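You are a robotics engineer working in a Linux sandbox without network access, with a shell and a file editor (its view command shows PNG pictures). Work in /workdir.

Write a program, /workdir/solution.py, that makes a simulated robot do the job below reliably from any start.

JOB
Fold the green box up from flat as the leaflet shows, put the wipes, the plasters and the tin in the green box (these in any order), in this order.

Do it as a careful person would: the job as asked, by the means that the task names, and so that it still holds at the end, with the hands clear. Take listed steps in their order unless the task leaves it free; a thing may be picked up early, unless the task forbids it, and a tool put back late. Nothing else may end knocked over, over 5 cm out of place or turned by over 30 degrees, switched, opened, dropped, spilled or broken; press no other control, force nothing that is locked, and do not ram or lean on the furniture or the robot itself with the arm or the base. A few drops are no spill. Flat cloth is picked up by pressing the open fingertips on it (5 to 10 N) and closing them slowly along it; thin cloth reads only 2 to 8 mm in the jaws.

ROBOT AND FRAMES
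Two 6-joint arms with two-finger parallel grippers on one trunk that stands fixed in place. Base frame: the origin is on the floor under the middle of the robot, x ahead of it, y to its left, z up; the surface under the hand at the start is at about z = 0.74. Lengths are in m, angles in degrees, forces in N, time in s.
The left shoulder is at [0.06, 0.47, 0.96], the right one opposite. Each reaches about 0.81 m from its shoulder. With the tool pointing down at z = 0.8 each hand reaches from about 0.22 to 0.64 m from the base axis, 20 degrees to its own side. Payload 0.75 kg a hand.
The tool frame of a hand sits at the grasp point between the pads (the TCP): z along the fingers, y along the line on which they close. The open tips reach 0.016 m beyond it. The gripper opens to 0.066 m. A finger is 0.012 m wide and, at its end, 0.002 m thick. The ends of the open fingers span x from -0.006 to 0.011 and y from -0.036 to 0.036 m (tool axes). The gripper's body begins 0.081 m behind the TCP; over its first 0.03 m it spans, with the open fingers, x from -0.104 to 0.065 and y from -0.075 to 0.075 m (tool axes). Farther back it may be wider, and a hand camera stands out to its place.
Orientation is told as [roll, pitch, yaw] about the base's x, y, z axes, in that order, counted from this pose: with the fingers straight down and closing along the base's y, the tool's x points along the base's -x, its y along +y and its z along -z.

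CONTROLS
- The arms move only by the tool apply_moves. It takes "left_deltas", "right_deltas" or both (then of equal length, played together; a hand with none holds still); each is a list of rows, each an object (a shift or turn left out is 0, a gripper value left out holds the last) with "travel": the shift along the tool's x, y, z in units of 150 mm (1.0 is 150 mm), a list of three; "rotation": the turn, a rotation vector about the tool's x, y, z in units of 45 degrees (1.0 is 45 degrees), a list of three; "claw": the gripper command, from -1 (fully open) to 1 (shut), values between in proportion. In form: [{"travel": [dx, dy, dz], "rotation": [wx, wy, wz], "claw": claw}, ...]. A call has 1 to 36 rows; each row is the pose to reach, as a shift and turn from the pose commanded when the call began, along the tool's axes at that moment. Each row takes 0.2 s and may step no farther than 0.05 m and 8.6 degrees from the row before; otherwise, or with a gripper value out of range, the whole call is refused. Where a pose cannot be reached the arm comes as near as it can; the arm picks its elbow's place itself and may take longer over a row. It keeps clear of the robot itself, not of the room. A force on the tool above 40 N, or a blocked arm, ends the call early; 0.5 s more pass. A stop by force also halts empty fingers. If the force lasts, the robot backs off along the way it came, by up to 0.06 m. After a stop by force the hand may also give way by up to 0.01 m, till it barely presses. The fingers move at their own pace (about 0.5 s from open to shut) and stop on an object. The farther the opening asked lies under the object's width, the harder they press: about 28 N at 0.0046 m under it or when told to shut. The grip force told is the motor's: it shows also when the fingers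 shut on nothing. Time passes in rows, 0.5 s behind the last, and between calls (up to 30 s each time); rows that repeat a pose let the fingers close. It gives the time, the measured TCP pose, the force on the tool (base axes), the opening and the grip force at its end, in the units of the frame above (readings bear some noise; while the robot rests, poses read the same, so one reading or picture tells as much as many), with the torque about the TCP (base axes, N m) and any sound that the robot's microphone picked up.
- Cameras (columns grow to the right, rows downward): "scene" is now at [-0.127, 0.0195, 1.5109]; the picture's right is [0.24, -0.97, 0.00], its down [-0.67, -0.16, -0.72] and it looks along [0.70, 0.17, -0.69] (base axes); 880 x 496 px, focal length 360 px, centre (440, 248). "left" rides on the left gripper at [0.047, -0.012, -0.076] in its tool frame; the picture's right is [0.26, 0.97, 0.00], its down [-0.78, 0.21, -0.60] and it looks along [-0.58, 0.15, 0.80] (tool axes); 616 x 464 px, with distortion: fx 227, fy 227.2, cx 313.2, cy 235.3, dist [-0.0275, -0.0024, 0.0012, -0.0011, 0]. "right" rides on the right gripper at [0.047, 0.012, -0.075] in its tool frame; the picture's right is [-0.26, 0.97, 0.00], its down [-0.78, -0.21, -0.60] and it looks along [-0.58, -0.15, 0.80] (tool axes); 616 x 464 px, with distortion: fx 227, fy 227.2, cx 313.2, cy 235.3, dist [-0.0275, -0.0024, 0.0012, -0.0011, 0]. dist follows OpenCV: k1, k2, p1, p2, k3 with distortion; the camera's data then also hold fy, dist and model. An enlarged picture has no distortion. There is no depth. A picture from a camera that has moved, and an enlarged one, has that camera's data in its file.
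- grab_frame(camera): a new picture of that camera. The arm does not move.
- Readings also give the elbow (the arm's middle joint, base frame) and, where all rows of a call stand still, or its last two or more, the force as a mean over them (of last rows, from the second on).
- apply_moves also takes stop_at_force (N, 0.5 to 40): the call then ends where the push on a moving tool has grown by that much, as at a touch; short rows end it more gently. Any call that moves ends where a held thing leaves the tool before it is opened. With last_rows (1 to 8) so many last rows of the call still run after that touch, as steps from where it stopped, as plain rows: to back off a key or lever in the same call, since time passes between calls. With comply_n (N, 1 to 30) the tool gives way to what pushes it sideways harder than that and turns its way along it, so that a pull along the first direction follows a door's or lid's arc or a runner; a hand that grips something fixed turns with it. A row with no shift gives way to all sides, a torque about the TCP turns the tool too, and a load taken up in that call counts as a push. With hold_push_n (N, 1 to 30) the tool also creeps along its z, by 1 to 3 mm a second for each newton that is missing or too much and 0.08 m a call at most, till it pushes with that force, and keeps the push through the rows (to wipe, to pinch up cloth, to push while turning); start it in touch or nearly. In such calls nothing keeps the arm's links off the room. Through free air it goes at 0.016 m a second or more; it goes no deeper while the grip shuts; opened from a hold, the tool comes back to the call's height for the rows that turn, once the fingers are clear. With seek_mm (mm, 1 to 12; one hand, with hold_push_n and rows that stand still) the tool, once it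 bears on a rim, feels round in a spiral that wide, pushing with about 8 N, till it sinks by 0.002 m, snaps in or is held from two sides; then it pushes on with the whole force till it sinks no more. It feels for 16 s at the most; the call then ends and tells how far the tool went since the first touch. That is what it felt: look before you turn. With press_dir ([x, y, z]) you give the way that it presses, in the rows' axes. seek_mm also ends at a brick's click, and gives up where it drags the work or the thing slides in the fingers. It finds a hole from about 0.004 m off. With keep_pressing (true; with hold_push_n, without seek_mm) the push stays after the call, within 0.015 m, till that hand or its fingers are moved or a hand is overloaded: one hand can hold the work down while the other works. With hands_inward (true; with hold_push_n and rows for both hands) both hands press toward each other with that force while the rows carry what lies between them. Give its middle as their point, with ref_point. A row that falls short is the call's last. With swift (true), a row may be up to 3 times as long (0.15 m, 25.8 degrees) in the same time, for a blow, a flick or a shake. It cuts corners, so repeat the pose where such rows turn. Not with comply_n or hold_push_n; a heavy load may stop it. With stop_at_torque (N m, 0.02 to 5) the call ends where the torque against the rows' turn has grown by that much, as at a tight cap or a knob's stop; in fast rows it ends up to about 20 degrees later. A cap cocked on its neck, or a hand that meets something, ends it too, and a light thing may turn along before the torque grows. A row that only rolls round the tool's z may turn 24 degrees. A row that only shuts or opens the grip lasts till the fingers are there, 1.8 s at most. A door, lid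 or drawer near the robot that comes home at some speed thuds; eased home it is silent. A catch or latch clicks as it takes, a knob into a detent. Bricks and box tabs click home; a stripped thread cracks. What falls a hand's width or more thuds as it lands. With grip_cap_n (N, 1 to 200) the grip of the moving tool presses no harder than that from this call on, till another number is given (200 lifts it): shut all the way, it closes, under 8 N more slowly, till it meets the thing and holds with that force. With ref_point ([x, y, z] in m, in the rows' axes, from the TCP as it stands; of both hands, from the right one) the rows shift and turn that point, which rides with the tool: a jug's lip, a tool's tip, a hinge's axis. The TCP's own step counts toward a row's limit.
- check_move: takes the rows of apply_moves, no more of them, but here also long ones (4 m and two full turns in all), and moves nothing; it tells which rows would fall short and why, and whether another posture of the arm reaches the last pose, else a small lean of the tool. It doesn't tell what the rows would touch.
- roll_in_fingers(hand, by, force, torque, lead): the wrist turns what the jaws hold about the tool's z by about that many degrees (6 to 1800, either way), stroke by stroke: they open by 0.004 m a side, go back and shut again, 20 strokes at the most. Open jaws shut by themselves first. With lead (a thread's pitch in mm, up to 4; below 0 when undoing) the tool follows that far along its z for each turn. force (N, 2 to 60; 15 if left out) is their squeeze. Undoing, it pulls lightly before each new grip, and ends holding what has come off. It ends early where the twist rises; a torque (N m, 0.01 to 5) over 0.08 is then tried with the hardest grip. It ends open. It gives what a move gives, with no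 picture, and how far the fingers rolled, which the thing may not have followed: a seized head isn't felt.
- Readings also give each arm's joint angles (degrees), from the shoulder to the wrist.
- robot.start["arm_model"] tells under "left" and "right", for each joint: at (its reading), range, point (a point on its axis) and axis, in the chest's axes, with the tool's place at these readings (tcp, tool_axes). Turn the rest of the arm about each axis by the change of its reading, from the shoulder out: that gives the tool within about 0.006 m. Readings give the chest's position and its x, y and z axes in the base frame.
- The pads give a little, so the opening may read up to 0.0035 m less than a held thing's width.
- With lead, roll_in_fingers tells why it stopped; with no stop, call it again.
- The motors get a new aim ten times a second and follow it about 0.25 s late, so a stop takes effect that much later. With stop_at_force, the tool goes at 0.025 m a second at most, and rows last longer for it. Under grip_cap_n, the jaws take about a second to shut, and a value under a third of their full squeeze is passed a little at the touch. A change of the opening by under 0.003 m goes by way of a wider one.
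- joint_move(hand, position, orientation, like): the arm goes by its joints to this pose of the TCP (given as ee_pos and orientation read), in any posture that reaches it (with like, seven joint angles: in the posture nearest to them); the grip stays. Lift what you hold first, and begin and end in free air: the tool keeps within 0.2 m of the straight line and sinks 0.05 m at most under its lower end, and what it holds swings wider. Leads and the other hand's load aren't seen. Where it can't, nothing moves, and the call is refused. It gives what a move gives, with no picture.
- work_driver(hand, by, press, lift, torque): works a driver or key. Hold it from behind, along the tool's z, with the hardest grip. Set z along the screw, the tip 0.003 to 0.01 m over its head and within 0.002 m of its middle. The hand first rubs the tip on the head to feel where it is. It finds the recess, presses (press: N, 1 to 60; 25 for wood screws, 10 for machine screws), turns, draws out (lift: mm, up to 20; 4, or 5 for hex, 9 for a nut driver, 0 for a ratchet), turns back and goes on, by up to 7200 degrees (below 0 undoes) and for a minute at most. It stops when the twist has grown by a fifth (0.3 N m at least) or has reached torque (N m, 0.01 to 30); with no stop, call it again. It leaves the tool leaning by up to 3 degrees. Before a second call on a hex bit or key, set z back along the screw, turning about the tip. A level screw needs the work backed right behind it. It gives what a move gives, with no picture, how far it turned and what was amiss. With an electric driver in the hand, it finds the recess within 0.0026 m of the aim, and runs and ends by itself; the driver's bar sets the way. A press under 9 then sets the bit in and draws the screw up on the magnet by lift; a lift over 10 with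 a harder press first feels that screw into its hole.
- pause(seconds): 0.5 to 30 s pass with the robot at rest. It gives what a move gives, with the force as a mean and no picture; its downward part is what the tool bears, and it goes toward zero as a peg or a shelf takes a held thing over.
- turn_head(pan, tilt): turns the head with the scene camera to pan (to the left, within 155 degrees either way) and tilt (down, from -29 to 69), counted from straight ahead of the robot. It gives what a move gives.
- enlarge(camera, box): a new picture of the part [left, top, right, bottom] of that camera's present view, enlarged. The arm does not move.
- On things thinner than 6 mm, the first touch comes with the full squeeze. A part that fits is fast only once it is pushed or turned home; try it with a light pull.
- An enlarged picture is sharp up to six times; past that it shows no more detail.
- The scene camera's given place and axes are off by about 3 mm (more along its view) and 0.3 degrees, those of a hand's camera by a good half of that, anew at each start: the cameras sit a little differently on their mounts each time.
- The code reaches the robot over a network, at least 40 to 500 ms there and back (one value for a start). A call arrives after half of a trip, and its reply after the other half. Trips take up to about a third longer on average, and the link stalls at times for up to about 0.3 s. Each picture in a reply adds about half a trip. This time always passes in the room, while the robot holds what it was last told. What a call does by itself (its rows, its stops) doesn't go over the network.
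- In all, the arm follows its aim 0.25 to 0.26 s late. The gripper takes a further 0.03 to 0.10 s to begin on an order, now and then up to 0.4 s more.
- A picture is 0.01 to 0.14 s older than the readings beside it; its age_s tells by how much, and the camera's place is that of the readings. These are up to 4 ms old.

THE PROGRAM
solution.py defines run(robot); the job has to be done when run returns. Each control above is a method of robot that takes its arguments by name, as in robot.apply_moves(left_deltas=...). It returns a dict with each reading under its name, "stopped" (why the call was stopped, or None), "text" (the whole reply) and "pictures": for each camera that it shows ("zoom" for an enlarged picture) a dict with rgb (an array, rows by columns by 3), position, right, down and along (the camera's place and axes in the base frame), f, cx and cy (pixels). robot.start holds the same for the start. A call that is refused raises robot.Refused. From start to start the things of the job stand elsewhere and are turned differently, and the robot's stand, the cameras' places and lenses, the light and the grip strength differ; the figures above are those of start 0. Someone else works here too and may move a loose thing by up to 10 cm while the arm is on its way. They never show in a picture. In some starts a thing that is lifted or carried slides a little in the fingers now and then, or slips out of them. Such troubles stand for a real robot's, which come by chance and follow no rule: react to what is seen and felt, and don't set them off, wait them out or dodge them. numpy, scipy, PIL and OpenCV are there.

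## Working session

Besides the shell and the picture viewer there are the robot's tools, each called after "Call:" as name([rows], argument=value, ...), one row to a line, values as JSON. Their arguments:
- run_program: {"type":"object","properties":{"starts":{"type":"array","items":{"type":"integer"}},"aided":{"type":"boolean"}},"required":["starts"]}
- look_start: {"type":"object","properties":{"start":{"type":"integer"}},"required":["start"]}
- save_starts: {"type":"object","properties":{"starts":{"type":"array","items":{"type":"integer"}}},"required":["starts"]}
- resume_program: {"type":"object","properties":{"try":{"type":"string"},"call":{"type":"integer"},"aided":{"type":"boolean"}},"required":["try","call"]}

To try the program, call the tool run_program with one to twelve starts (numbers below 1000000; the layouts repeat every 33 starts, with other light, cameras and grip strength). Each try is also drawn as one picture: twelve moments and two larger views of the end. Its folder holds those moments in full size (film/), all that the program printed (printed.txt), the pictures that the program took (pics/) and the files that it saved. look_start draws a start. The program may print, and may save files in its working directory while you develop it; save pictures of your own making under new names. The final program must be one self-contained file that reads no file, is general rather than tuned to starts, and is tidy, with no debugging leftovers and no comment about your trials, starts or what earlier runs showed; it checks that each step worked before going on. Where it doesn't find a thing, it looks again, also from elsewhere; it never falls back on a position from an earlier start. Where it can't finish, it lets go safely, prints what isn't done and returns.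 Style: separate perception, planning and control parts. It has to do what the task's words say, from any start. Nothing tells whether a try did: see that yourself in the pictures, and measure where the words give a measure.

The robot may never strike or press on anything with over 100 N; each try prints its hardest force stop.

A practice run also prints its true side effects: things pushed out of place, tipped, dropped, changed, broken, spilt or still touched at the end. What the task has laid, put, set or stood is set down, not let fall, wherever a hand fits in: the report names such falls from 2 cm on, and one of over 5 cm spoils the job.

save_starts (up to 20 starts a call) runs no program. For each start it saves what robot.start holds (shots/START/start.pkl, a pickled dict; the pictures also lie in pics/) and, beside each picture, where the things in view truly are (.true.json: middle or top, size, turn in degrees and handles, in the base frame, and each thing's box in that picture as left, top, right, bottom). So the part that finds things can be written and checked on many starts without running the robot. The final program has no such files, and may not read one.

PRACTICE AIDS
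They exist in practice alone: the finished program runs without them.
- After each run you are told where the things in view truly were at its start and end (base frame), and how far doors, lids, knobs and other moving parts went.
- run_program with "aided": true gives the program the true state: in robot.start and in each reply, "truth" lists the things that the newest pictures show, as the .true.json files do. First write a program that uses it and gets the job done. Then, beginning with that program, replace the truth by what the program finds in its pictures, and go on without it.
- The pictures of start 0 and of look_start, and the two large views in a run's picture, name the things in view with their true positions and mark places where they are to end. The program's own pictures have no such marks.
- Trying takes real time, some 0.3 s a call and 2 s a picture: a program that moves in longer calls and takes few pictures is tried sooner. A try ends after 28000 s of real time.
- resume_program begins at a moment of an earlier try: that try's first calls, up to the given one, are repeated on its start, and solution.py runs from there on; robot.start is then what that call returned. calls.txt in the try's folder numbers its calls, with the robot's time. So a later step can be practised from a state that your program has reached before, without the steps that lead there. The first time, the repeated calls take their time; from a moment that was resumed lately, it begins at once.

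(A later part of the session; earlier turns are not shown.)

View /workdir/v/a.png

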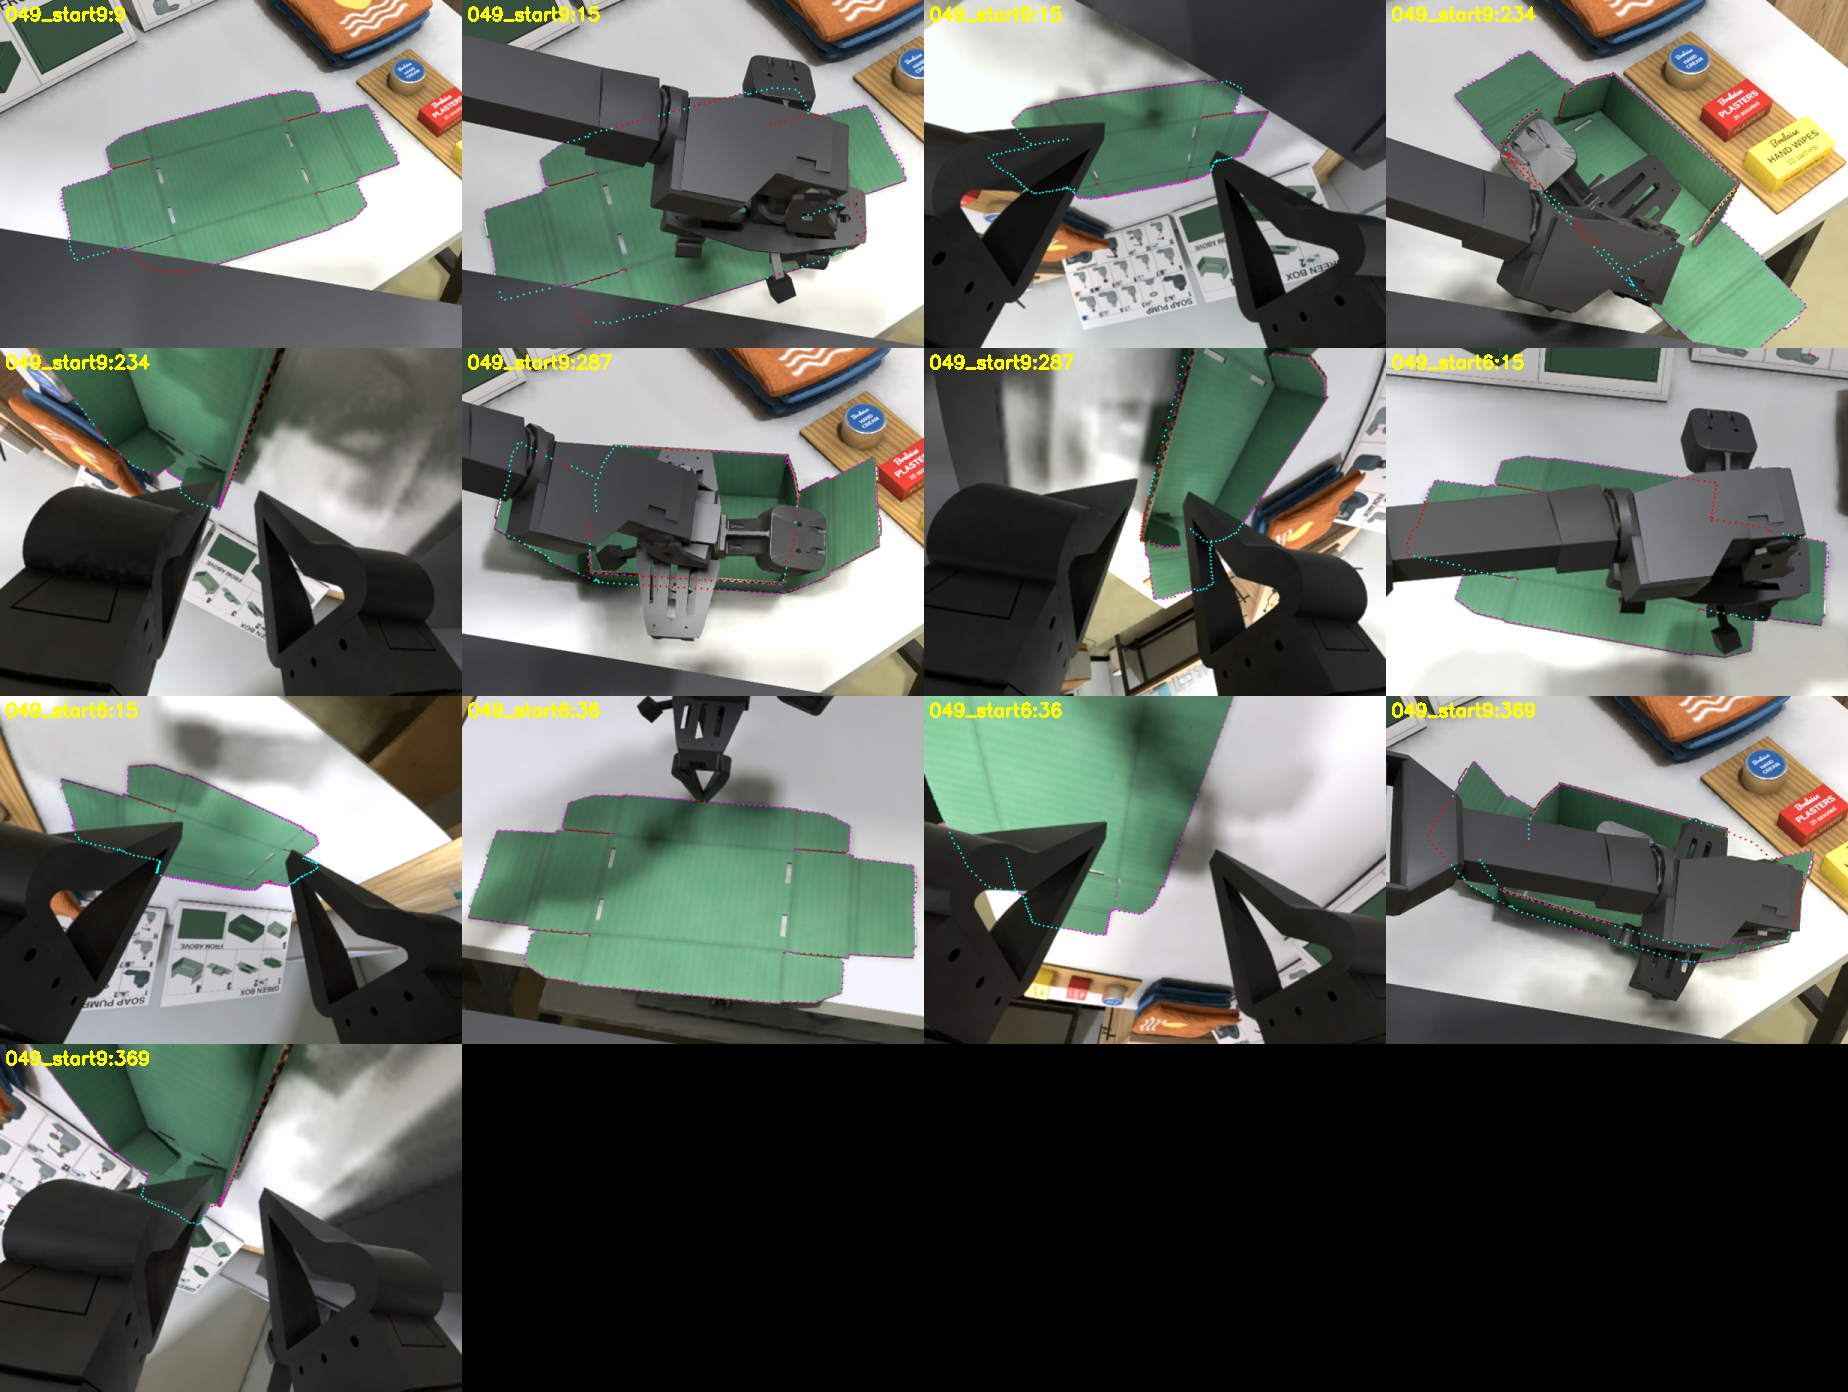

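```bash
cd /workdir; wc -l src/*.py *.py
```

```text
   202 src/a_geo.py
   234 src/b_see.py
   129 src/c_find.py
   343 src/e_plan.py
   381 src/g_ctl.py
   222 src/h_job.py
     4 build.py
   197 ctl.py
    71 dev.py
    86 dv.py
    50 ex3.py
   100 ex4.py
    54 ex5.py
    81 ex6.py
    61 kin.py
   134 lib.py
    28 lk.py
  1511 sol.py
     4 solution.py
    10 summ.py
    11 t1.py
    18 t2.py
    17 tile.py
    14 top.py
    26 tv.py
   285 vis.py
  4273 total
```

```bash
cd /workdir; cat src/a_geo.py src/b_see.py
```

```text
"""Folds the green box up from flat and puts the wipes, the plasters and the tin into it.

GEOMETRY    the arms' kinematics and the box as a tree of hinged panels
PERCEPTION  finds the box, the goods and the free table in pictures, and calibrates the arms
PLANNING    hand poses for each fold, and places on the table where all of them are reachable
CONTROL     moves the soft arms through true poses
JOB         looks, picks the next step, does it and looks again

Lengths are in metres and angles in degrees; tables of box measures and fold keys are in millimetres.
A hand's pose is the point midway between its fingertips and the tool's axes.
"""
import re
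from collections import Counter

import cv2
import numpy as np
from scipy.sparse import csr_matrix
from scipy.sparse.csgraph import dijkstra
from scipy.spatial.transform import Rotation

# ---------------------------------------------------------------------------------------------
# GEOMETRY
# ---------------------------------------------------------------------------------------------

X, Y, Z = np.eye(3)
RAD = np.pi / 180
MM = 0.001
TABLE_Z = 0.74

R_DOWN = np.diag([-1.0, 1.0, -1.0])
HALF_TURN = np.diag([-1.0, -1.0, 1.0])
FLANGE_TO_TOOL = np.array([[0.0, 0, 1], [0, 1, 0], [-1, 0, 0]])
SHOULDER = {"left": np.array([0.06, 0.47, 0.96]), "right": np.array([0.06, -0.47, 0.96])}
SENSE = {"left": -1, "right": 1}
UPPER_ARM, FOREARM, HAND = np.array([0.06, 0.0, 0.3]), 0.3, 0.2
TIP = np.array([0.004, 0.0, 0.016])
FULL_OPEN = 0.066


def unit(v):
    return np.asarray(v, float) / np.linalg.norm(v)


def turn(vector):
    """Rotation matrix of a rotation vector."""
    return cv2.Rodrigues(np.radians(np.asarray(vector, float)))[0]


def rot(axis, angle):
    return turn(unit(axis) * angle)


def rotvec(R):
    return Rotation.from_matrix(R).as_rotvec(degrees=True)


def rpy(roll, pitch, yaw):
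    return rot(Z, yaw) @ rot(Y, pitch) @ rot(X, roll) @ R_DOWN


def tool_axes(pointing, closing):
    z = unit(pointing)
    y = unit(closing - z * (closing @ z))
    return np.c_[np.cross(y, z), y, z]


def polar(radius, angle):
    return radius * np.array([np.cos(angle * RAD), np.sin(angle * RAD)])


def wrap(angle, period=360):
    return (angle + period / 2) % period - period / 2


def chain(hand, q):
    """TCP pose for six joint angles, with each joint's axis and a point on it."""
    s, p = SENSE[hand], SHOULDER[hand]
    R, axes, points = np.eye(3), [], []
    links = (None, UPPER_ARM, FOREARM * X, None, None, HAND * X)
    for axis, angle, link in zip((s * Z, Y, Y, s * X, Y, s * X), q - np.array([0, 0, 90, 0, 0, 0]), links):
        axes.append(R @ axis)
        points.append(p)
        R = R @ turn(axis * angle)
        if link is not None:
            p = p + R @ link
    return p, R @ FLANGE_TO_TOOL, np.array(axes), np.array(points)


def posture(hand, p, R):
    """Joint angles (elbow up, wrist bent down), spare reach, wrist and elbow for any array of TCP poses."""
    s, upper = SENSE[hand], np.linalg.norm(UPPER_ARM)
    wrist = p - HAND * R[..., 2]
    x, y, z = np.moveaxis(wrist - SHOULDER[hand], -1, 0)
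    out, far, yaw = np.hypot(x, y), np.sqrt(x * x + y * y + z * z), np.arctan2(y, x)
    rise = np.arctan2(z, out) + np.arccos(np.clip((upper ** 2 + far ** 2 - FOREARM ** 2) / (2 * upper * far), -1, 1))
    slope = np.arctan2(z - upper * np.sin(rise), out - upper * np.cos(rise))
    forward = np.stack([np.cos(slope) * np.cos(yaw), np.cos(slope) * np.sin(yaw), np.sin(slope)], -1)
    side = np.stack([-np.sin(yaw), np.cos(yaw), 0 * yaw], -1)
    W = np.stack([forward, side, np.cross(forward, side)], -2) @ R @ FLANGE_TO_TOOL.T
    shoulder = np.pi / 2 - np.arctan2(UPPER_ARM[0], UPPER_ARM[2]) - rise
    q = np.stack([s * yaw, shoulder, np.pi / 2 - shoulder - slope, s * np.arctan2(W[..., 1, 0], -W[..., 2, 0]),
                  np.arccos(np.clip(W[..., 0, 0], -1, 1)), s * np.arctan2(W[..., 0, 1], W[..., 0, 2])], -1)
    return q / RAD, upper + FOREARM - far, wrist, wrist - FOREARM * forward


CARD = 0.0028
FLOOR_Z = TABLE_Z + CARD / 2
HALF_LENGTH, HALF_WIDTH, WALL = 98.3, 61.5, 58.0
SIGN = {"F": -1, "B": 1, "L": -1, "R": 1}
EARS = ("LF", "RF", "LB", "RB")


def blank_panels():
    """Panels of the blank: parent, a point on the crease, its axis, corners, and which sides are cut edges.

    F and B are the long walls; each end L and R has two ears and a flap of outer wall, top strip and inner wall.
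    """
    corners = [(HALF_LENGTH * sx, HALF_WIDTH * sy) for sx, sy in ((1, -1), (1, 1), (-1, 1), (-1, -1))]
    panels = {"base": (None, (0, 0, 0), Z, corners, ())}
    ear = [(95, 64), (149, 65), (152, 67.6), (152, 102.2), (127, 115.5), (95, 117.3)]
    for wall in "FB":
        sy = SIGN[wall]
        corners = [(x, y * sy) for x, y in ((95, HALF_WIDTH), (95, 119.5), (-95, 119.5), (-95, HALF_WIDTH))]
        panels[wall] = ("base", (0, HALF_WIDTH * sy, 0), X * sy, corners, (1,))
        for end in "LR":
            sx = SIGN[end]
            panels[end + wall] = (wall, (95 * sx, 0, 0), -Y * sx, [(x * sx, y * sy) for x, y in ear], (0, 1, 2, 3, 4))
    for end in "LR":
        sx = SIGN[end]
        for part, parent, x0, x1, y0, y1, cut in (("o", "base", HALF_LENGTH, 156.3, 63, 63, (0, 2)),
                                                  ("t", end + "o", 156.3, 163.2, 59, 58.7, (0, 2)),
                                                  ("i", end + "t", 163.2, 219.2, 58.7, 56.3, (0, 1, 2))):
            corners = [(x0 * sx, -y0), (x1 * sx, -y1), (x1 * sx, y1), (x0 * sx, y0)]
            panels[end + part] = (parent, (x0 * sx, 0, 0), -Y * sx, corners, cut)
    return {name: dict(parent=parent, pivot=np.array(pivot) * MM, axis=axis, cut=cut,
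                       corners=np.c_[corners, np.zeros(len(corners))] * MM)
            for name, (parent, pivot, axis, corners, cut) in panels.items()}


def panel_edges(panels):
    """Points along all sides (panel, point, outward direction, cut or not) and each panel's bounding lines."""
    rows, bounds = [], np.zeros((len(panels), 6, 3))
    for k, panel in enumerate(panels.values()):
        corners = panel["corners"]
        for side, (a, b) in enumerate(zip(corners, np.roll(corners, -1, 0))):
            outward = unit(np.cross(b - a, Z))
            outward *= np.sign(outward @ (a - corners.mean(0)))
            bounds[k, side] = outward[0], outward[1], -outward @ a
            count = max(1, int(np.linalg.norm(b - a) / 0.006))
            for point in a + np.outer(np.arange(count) + 0.5, b - a) / count:
                on_tab = abs(point[0]) > 0.219 and 0.020 < abs(point[1]) < 0.044
                rows.append(np.r_[k, point + outward * CARD * on_tab, outward, side in panel["cut"]])
    rows = np.array(rows)
    return rows[:, 0].astype(int), rows[:, 1:4], rows[:, 4:7], rows[:, 7] > 0, bounds


def lineage(name):
    return [name] + lineage(PANELS[name]["parent"]) if name else []


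PANELS = blank_panels()
HINGES = list(PANELS)[1:]
MOVES_WITH = np.array([[hinge in lineage(name) for hinge in HINGES] for name in PANELS])
EDGE_PANEL, EDGE_POINT, EDGE_OUTWARD, EDGE_CUT, PANEL_BOUNDS = panel_edges(PANELS)


class Box:
    """The box on the table, from its state: x, y, yaw and the angles of its creases."""

    def __init__(self, state):
        self.state = np.array(state, float)
        self.p, self.yaw, self.R = np.r_[self.state[:2], FLOOR_Z], self.state[2], rot(Z, self.state[2])
        self.angle = dict(zip(HINGES, self.state[3:]))
        self.frames = {"base": (self.p, self.R)}
        for name in HINGES:
            panel = PANELS[name]
            (p, R), fold = self.frames[panel["parent"]], turn(panel["axis"] * self.angle[name])
            self.frames[name] = p + R @ (panel["pivot"] - fold @ panel["pivot"]), R @ fold
        self.origins, self.axes = (np.array(part) for part in zip(*self.frames.values()))

    def point(self, panel, local):
        p, R = self.frames[panel]
        return np.asarray(local) @ R.T + p

    def place(self, panels, local):
        return self.origins[panels] + np.einsum("nij,nj->ni", self.axes[panels], local)

    def folded(self, **angles):
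        return Box(np.r_[self.state[:3], [angles.get(name, self.angle[name]) for name in HINGES]])

    def moved(self, spot):
        return Box(np.r_[spot, self.state[3:]])

    def first_hit(self, eye, points):
        """Where the ray from the eye through each point meets a panel, as a share of the way to the point."""
        start = np.einsum("pji,pj->pi", self.axes, eye - self.origins)[:, None]
        way = (points - eye) @ self.axes
        share = -start[..., 2] / (way[..., 2] + 1e-12)
        hit = start + way * share[..., None]
        hit[..., 2] = 1
        inside = (hit @ PANEL_BOUNDS.transpose(0, 2, 1)).max(2) <= 0
        return np.where(inside & (share > 0), share, np.inf).min(0)


# ---------------------------------------------------------------------------------------------
# PERCEPTION
# ---------------------------------------------------------------------------------------------

class Picture:
    """A white-balanced camera picture with its lens; the belief corrects its place (p, R)."""

    def __init__(self, data, source, reading=None):
        self.source, self.reading = source, reading
        self.told_p = np.array(data["position"], float)
        self.told_R = Rotation.from_matrix(np.array([data["right"], data["down"], data["along"]]).T).as_matrix()
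        self.p, self.R = self.told_p, self.told_R
        self.f = np.array([data["f"], data.get("fy", data["f"])])
        self.c = np.array([data["cx"], data["cy"]]) - 0.5
        self.k = np.array(data.get("dist", np.zeros(5)), float)
        image = cv2.GaussianBlur(data["rgb"].astype(np.float32), (0, 0), 0.6)
        pixels = image[::4, ::4].reshape(-1, 3)
        darkest = pixels.min(1)
        pale = pixels[(darkest > 0.7 * pixels.max(1)) & (darkest > 0.6 * np.percentile(darkest, 97))]
        white = np.median(pale, 0) if len(pale) > 100 else np.full(3, 170.0)
        self.colour = (image / white).astype(np.float32)

    def project(self, P):
        Q = (P - self.p) @ self.R
        z = np.maximum(Q[..., 2], 0.01)
        x, y, k = Q[..., 0] / z, Q[..., 1] / z, self.k
        r2 = np.minimum(x * x + y * y, 4.0)
        gain = 1 + k[0] * r2 + k[1] * r2 * r2
        return np.stack([x * gain + 2 * k[2] * x * y + k[3] * (r2 + 2 * x * x),
                         y * gain + k[2] * (r2 + 2 * y * y) + 2 * k[3] * x * y], -1) * self.f + self.c

    def shows(self, P, margin=5):
        Q, uv = (P - self.p) @ self.R, self.project(P)
        size = np.array(self.colour.shape[1::-1])
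        return ((Q[..., 2] > 0.015) & (np.hypot(Q[..., 0], Q[..., 1]) < 1.8 * Q[..., 2])
                & ((uv > margin) & (uv < size - 1 - margin)).all(-1))

    def sample(self, uv):
        return cv2.remap(self.colour, uv.astype(np.float32), None, cv2.INTER_LINEAR)


def is_card(colour):
    r, g, b = np.moveaxis(colour, -1, 0)
    return (g - r > 0.11 * (g + r + 0.1)) & (g > b)


def is_cut_edge(colour):
    r, g, b = np.moveaxis(colour, -1, 0)
    return (r - b > 0.1 * (r + b + 0.1)) & ~is_card(colour)


def is_robot(colour):
    return (colour.mean(-1) < 0.36) & ~is_card(colour) & ~is_cut_edge(colour)


def visible_edges(box, pic):
    """Where the picture should show green card end, at a brown cut edge or against the table.

    Returns panel, point in the blank, pixel, outward normal and a short step along the edge for each place.
    """
    axes = box.axes[EDGE_PANEL]
    facing = np.sign(((pic.p - box.origins) * box.axes[..., 2]).sum(1))[EDGE_PANEL, None]
    local = EDGE_POINT + Z * facing * CARD / 2
    P, outward = box.place(EDGE_PANEL, local), np.einsum("nij,nj->ni", axes, EDGE_OUTWARD)
    uv = pic.project(P)
    along = pic.project(P + np.cross(outward, axes[..., 2]) * 0.002) - uv
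    normal = along[:, ::-1] * [1, -1] / (np.linalg.norm(along, axis=1, keepdims=True) + 1e-9)
    normal *= np.sign(((pic.project(P + outward * MM) - uv) * normal).sum(1, keepdims=True))
    band = ((pic.project(P - axes[..., 2] * facing * CARD) - uv) * normal).sum(1)
    pixel = normal @ pic.R[:, :2].T * ((P - pic.p) @ pic.R[:, 2:]) / pic.f[0]
    here, inside, outside = box.first_hit(pic.p, np.r_[P, P - 4 * pixel, P + 4 * pixel]).reshape(3, -1)
    banded = EDGE_CUT & (band > 1.5)
    keep = pic.shows(P) & (here > 0.999) & np.isfinite(inside) & (banded | np.isinf(outside))
    keep &= np.linalg.norm(along, axis=1) > 0.5
    return EDGE_PANEL[keep], local[keep], uv[keep], normal[keep], along[keep]


def find_edges(pic, uv, normal, along, reach):
    """Offset along each normal of the nearest end of green card; whether found; whether the robot is in the way."""
    offsets = np.arange(-reach - 4, reach + 5)
    line = uv[:, None] + normal[:, None] * offsets[:, None]
    colour = sum(pic.sample(line + along[:, None] * k) for k in (-1, 0, 1)) / 3
    green, light, card = colour[..., 1] - colour[..., 0], colour.mean(-1), is_card(colour)
    ground = is_cut_edge(colour) | ~card & (light > 0.3)

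    def at(values, k):
        return values[:, 4 + k:len(offsets) - 4 + k]

    before, step, after = (at(green, k - 1) - at(green, k + 1) for k in (-1, 0, 1))
    good = (step >= after) & (step > before) & (step > 0.3 * at(green, -2))
    good &= (at(card, -2) | at(card, -3)) & at(card, -4) & (at(ground, 1) | at(ground, 2) | at(ground, 3))
    rows, best = np.arange(len(uv)), np.where(good, np.abs(offsets[4:-4]), 1e3).argmin(1)
    a, b, c = before[rows, best], step[rows, best], after[rows, best]
    offset = offsets[4 + best] + np.clip(0.5 * (a - c) / np.minimum(a - 2 * b + c, -1e-6), -1, 1)
    return offset, good[rows, best], is_robot(colour[:, [reach, reach + 8]]).any(1)


def evidence(box, pics, tolerance=3):
    """For each panel, how many of its edge points the pictures confirm and how many they deny."""
    counts = np.zeros((2, len(PANELS)))
    for pic in pics:
        panels, _, uv, normal, along = visible_edges(box, pic)
        if len(panels):
            offset, found, covered = find_edges(pic, uv, normal, along, tolerance)
            counts[0] += np.bincount(panels, found * (1 - 0.5 * (offset / (tolerance + 1)) ** 2), len(PANELS))
            counts[1] += np.bincount(panels, ~found & ~covered, len(PANELS))
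    return counts


BOX = slice(0, 15)
ARM = {"left": slice(15, 27), "right": slice(27, 39)}
MOUNT = {"left": slice(39, 45), "right": slice(45, 51), "scene": slice(51, 57)}
ARM_SPREAD = np.array([0.5, 0.6, 0.6, 2.5, 2.5, 2.5] + [0.006] * 3 + [0.3] * 3)
ARM_DRIFT = np.array([0.02, 0.02, 0.02, 0.08, 0.08, 0.08] + [0.0002] * 3 + [0.0] * 3)
MOUNT_SPREAD = np.array([0.002] * 3 + [0.25] * 3)
SCENE_SPREAD = np.array([0.003, 0.003, 0.006, 0.3, 0.3, 0.3])
HAND_JITTER = np.array([0.0005] * 3 + [0.12] * 3)
SCENE_JITTER = np.array([0.0003] * 3 + [0.02] * 3)


class Belief:
    """One Gaussian estimate of the box, of the errors in the arms' readings and of the cameras' mounts."""

    def __init__(self):
        spread = np.r_[np.ones(15), ARM_SPREAD, ARM_SPREAD, MOUNT_SPREAD, MOUNT_SPREAD, SCENE_SPREAD]
        self.x, self.C = np.zeros(len(spread)), np.diag(spread ** 2)

    @property
    def box(self):
        return Box(self.x[BOX])

    def copy(self):
        twin = Belief()
        twin.x, twin.C = self.x.copy(), self.C.copy()
        return twin

    def assume(self, index, value, spread):
        self.x[index] = value
        self.C[index, :] = 0
        self.C[:, index] = 0
        self.C[index, index] = np.square(spread)

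    def expect(self, spread, **angles):
        for name, angle in angles.items():
            self.assume(3 + HINGES.index(name), angle, spread)

    def loosen(self, part, spread):
        self.C[part, part] += np.diag(np.square(spread))

    def true_tool(self, hand, reading, x=None):
        """True TCP pose for a reading (position, axes, joints), with the joints' axes and places."""
        error, (p, R, q) = (self.x if x is None else x)[ARM[hand]], reading
        p0, R0 = chain(hand, q)[:2]
        p1, R1, axes, points = chain(hand, q + error[:6])
        tilt, shoulder = turn(error[9:]), SHOULDER[hand]
        return shoulder + error[6:9] + tilt @ (p1 + p - p0 - shoulder), tilt @ R1 @ R0.T @ R, axes, points + error[6:9]

    def as_read(self, hand, p, R):
        """The joint angles that the arm reads when its TCP truly has this pose; spare reach, wrist and elbow."""
        error, shoulder = self.x[ARM[hand]], SHOULDER[hand]
        tilt = turn(error[9:])
        q, *rest = posture(hand, shoulder + (p - shoulder - error[6:9]) @ tilt, tilt.T @ R)
        return wrap(q - error[:6]), *rest

    def locate(self, pic, x=None, jitter=0.0):
        """Sets the picture's true place; returns the motions (column, axis, pivot, shift) that it depends on."""
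        x = self.x if x is None else x
        p, R, motions, none = pic.told_p, pic.told_R, [], np.zeros(3)
        if pic.source != "scene":
            tool_p, tool_R, axes, points = self.true_tool(pic.source, pic.reading, x)
            change, first = tool_R @ pic.reading[1].T, ARM[pic.source].start
            p, R = tool_p + change @ (p - pic.reading[0]), change @ R
            motions += [(first + i, axes[i], points[i], none) for i in range(6)]
            motions += [(first + 6 + i, none, none, axis) for i, axis in enumerate((X, Y, Z))]
            motions += [(first + 9 + i, axis, points[0], none) for i, axis in enumerate((X, Y, Z))]
        mount, first = x[MOUNT[pic.source]] + jitter, MOUNT[pic.source].start
        pic.p, pic.R = p + R @ mount[:3], R @ turn(mount[3:])
        motions += [(first + i, none, none, R[:, i]) for i in range(3)]
        return motions + [(first + 3 + i, R[:, i], pic.p, none) for i in range(3)]

    def linearise(self, pic, x, jitter, panels, local, normal):
        """Projected model points and the derivatives of their offsets along the normals."""
        box, motions = Box(x[BOX]), self.locate(pic, x, jitter)
        P = box.place(panels, local)
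        uv = pic.project(P)
        slope = np.stack([((pic.project(P + axis * 1e-5) - uv) * normal).sum(1) / 1e-5 for axis in (X, Y, Z)], 1)
        moment, J = np.cross(P, slope), np.zeros((len(P), len(x)))

        def rate(axis, pivot):
            return (moment @ axis + slope @ np.cross(pivot, axis)) * RAD

        J[:, :2], J[:, 2] = slope[:, :2], rate(Z, box.p)
        for i, name in enumerate(HINGES):
            axis, pivot = box.frames[name][1] @ PANELS[name]["axis"], box.point(name, PANELS[name]["pivot"])
            J[:, 3 + i] = MOVES_WITH[panels, i] * rate(axis, pivot)
        for column, axis, pivot, shift in motions:
            J[:, column] = -rate(axis, pivot) - slope @ shift
        return uv, J

    def fitted(self, pics, reaches):
        """A new belief whose model lies on the pictures' edges, searched within shrinking reaches (pixels)."""
        n = len(self.x)
        jitter = np.concatenate([SCENE_JITTER if pic.source == "scene" else HAND_JITTER for pic in pics])
        own = [slice(n + 6 * i, n + 6 * i + 6) for i in range(len(pics))]
        C = np.diag(np.r_[np.zeros(n), jitter] ** 2)
        C[:n, :n] = self.C
        prior, known = np.r_[self.x, 0 * jitter], np.linalg.inv(C)
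        state = prior.copy()
        for reach in reaches:
            matches = []
            for pic, part in zip(pics, own):
                self.locate(pic, state[:n], state[part])
                panels, local, uv, normal, along = visible_edges(Box(state[BOX]), pic)
                if len(panels):
                    offset, found, _ = find_edges(pic, uv, normal, along, reach)
                    target = uv + normal * offset[:, None]
                    matches.append((pic, part, panels[found], local[found], target[found], normal[found]))
            for _ in range(2):
                H, gradient = known.copy(), known @ (state - prior)
                for pic, part, panels, local, target, normal in matches:
                    uv, J = self.linearise(pic, state[:n], state[part], panels, local, normal)
                    J = np.c_[J, np.zeros((len(J), len(jitter)))]
                    J[:, part] = J[:, MOUNT[pic.source]]
                    miss = ((uv - target) * normal).sum(1)
                    weight = 0.35 / (max(1.0, reach / 4) ** 2 + miss ** 2)
                    H, gradient = H + J.T @ (J * weight[:, None]), gradient + J.T @ (weight * miss)
                state = state - np.linalg.solve(H, gradient)
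        result = Belief()
        result.x, result.C = state[:n], np.linalg.inv(H)[:n, :n]
        for pic, part in zip(pics, own):
            result.locate(pic, jitter=state[part])
        return result
```

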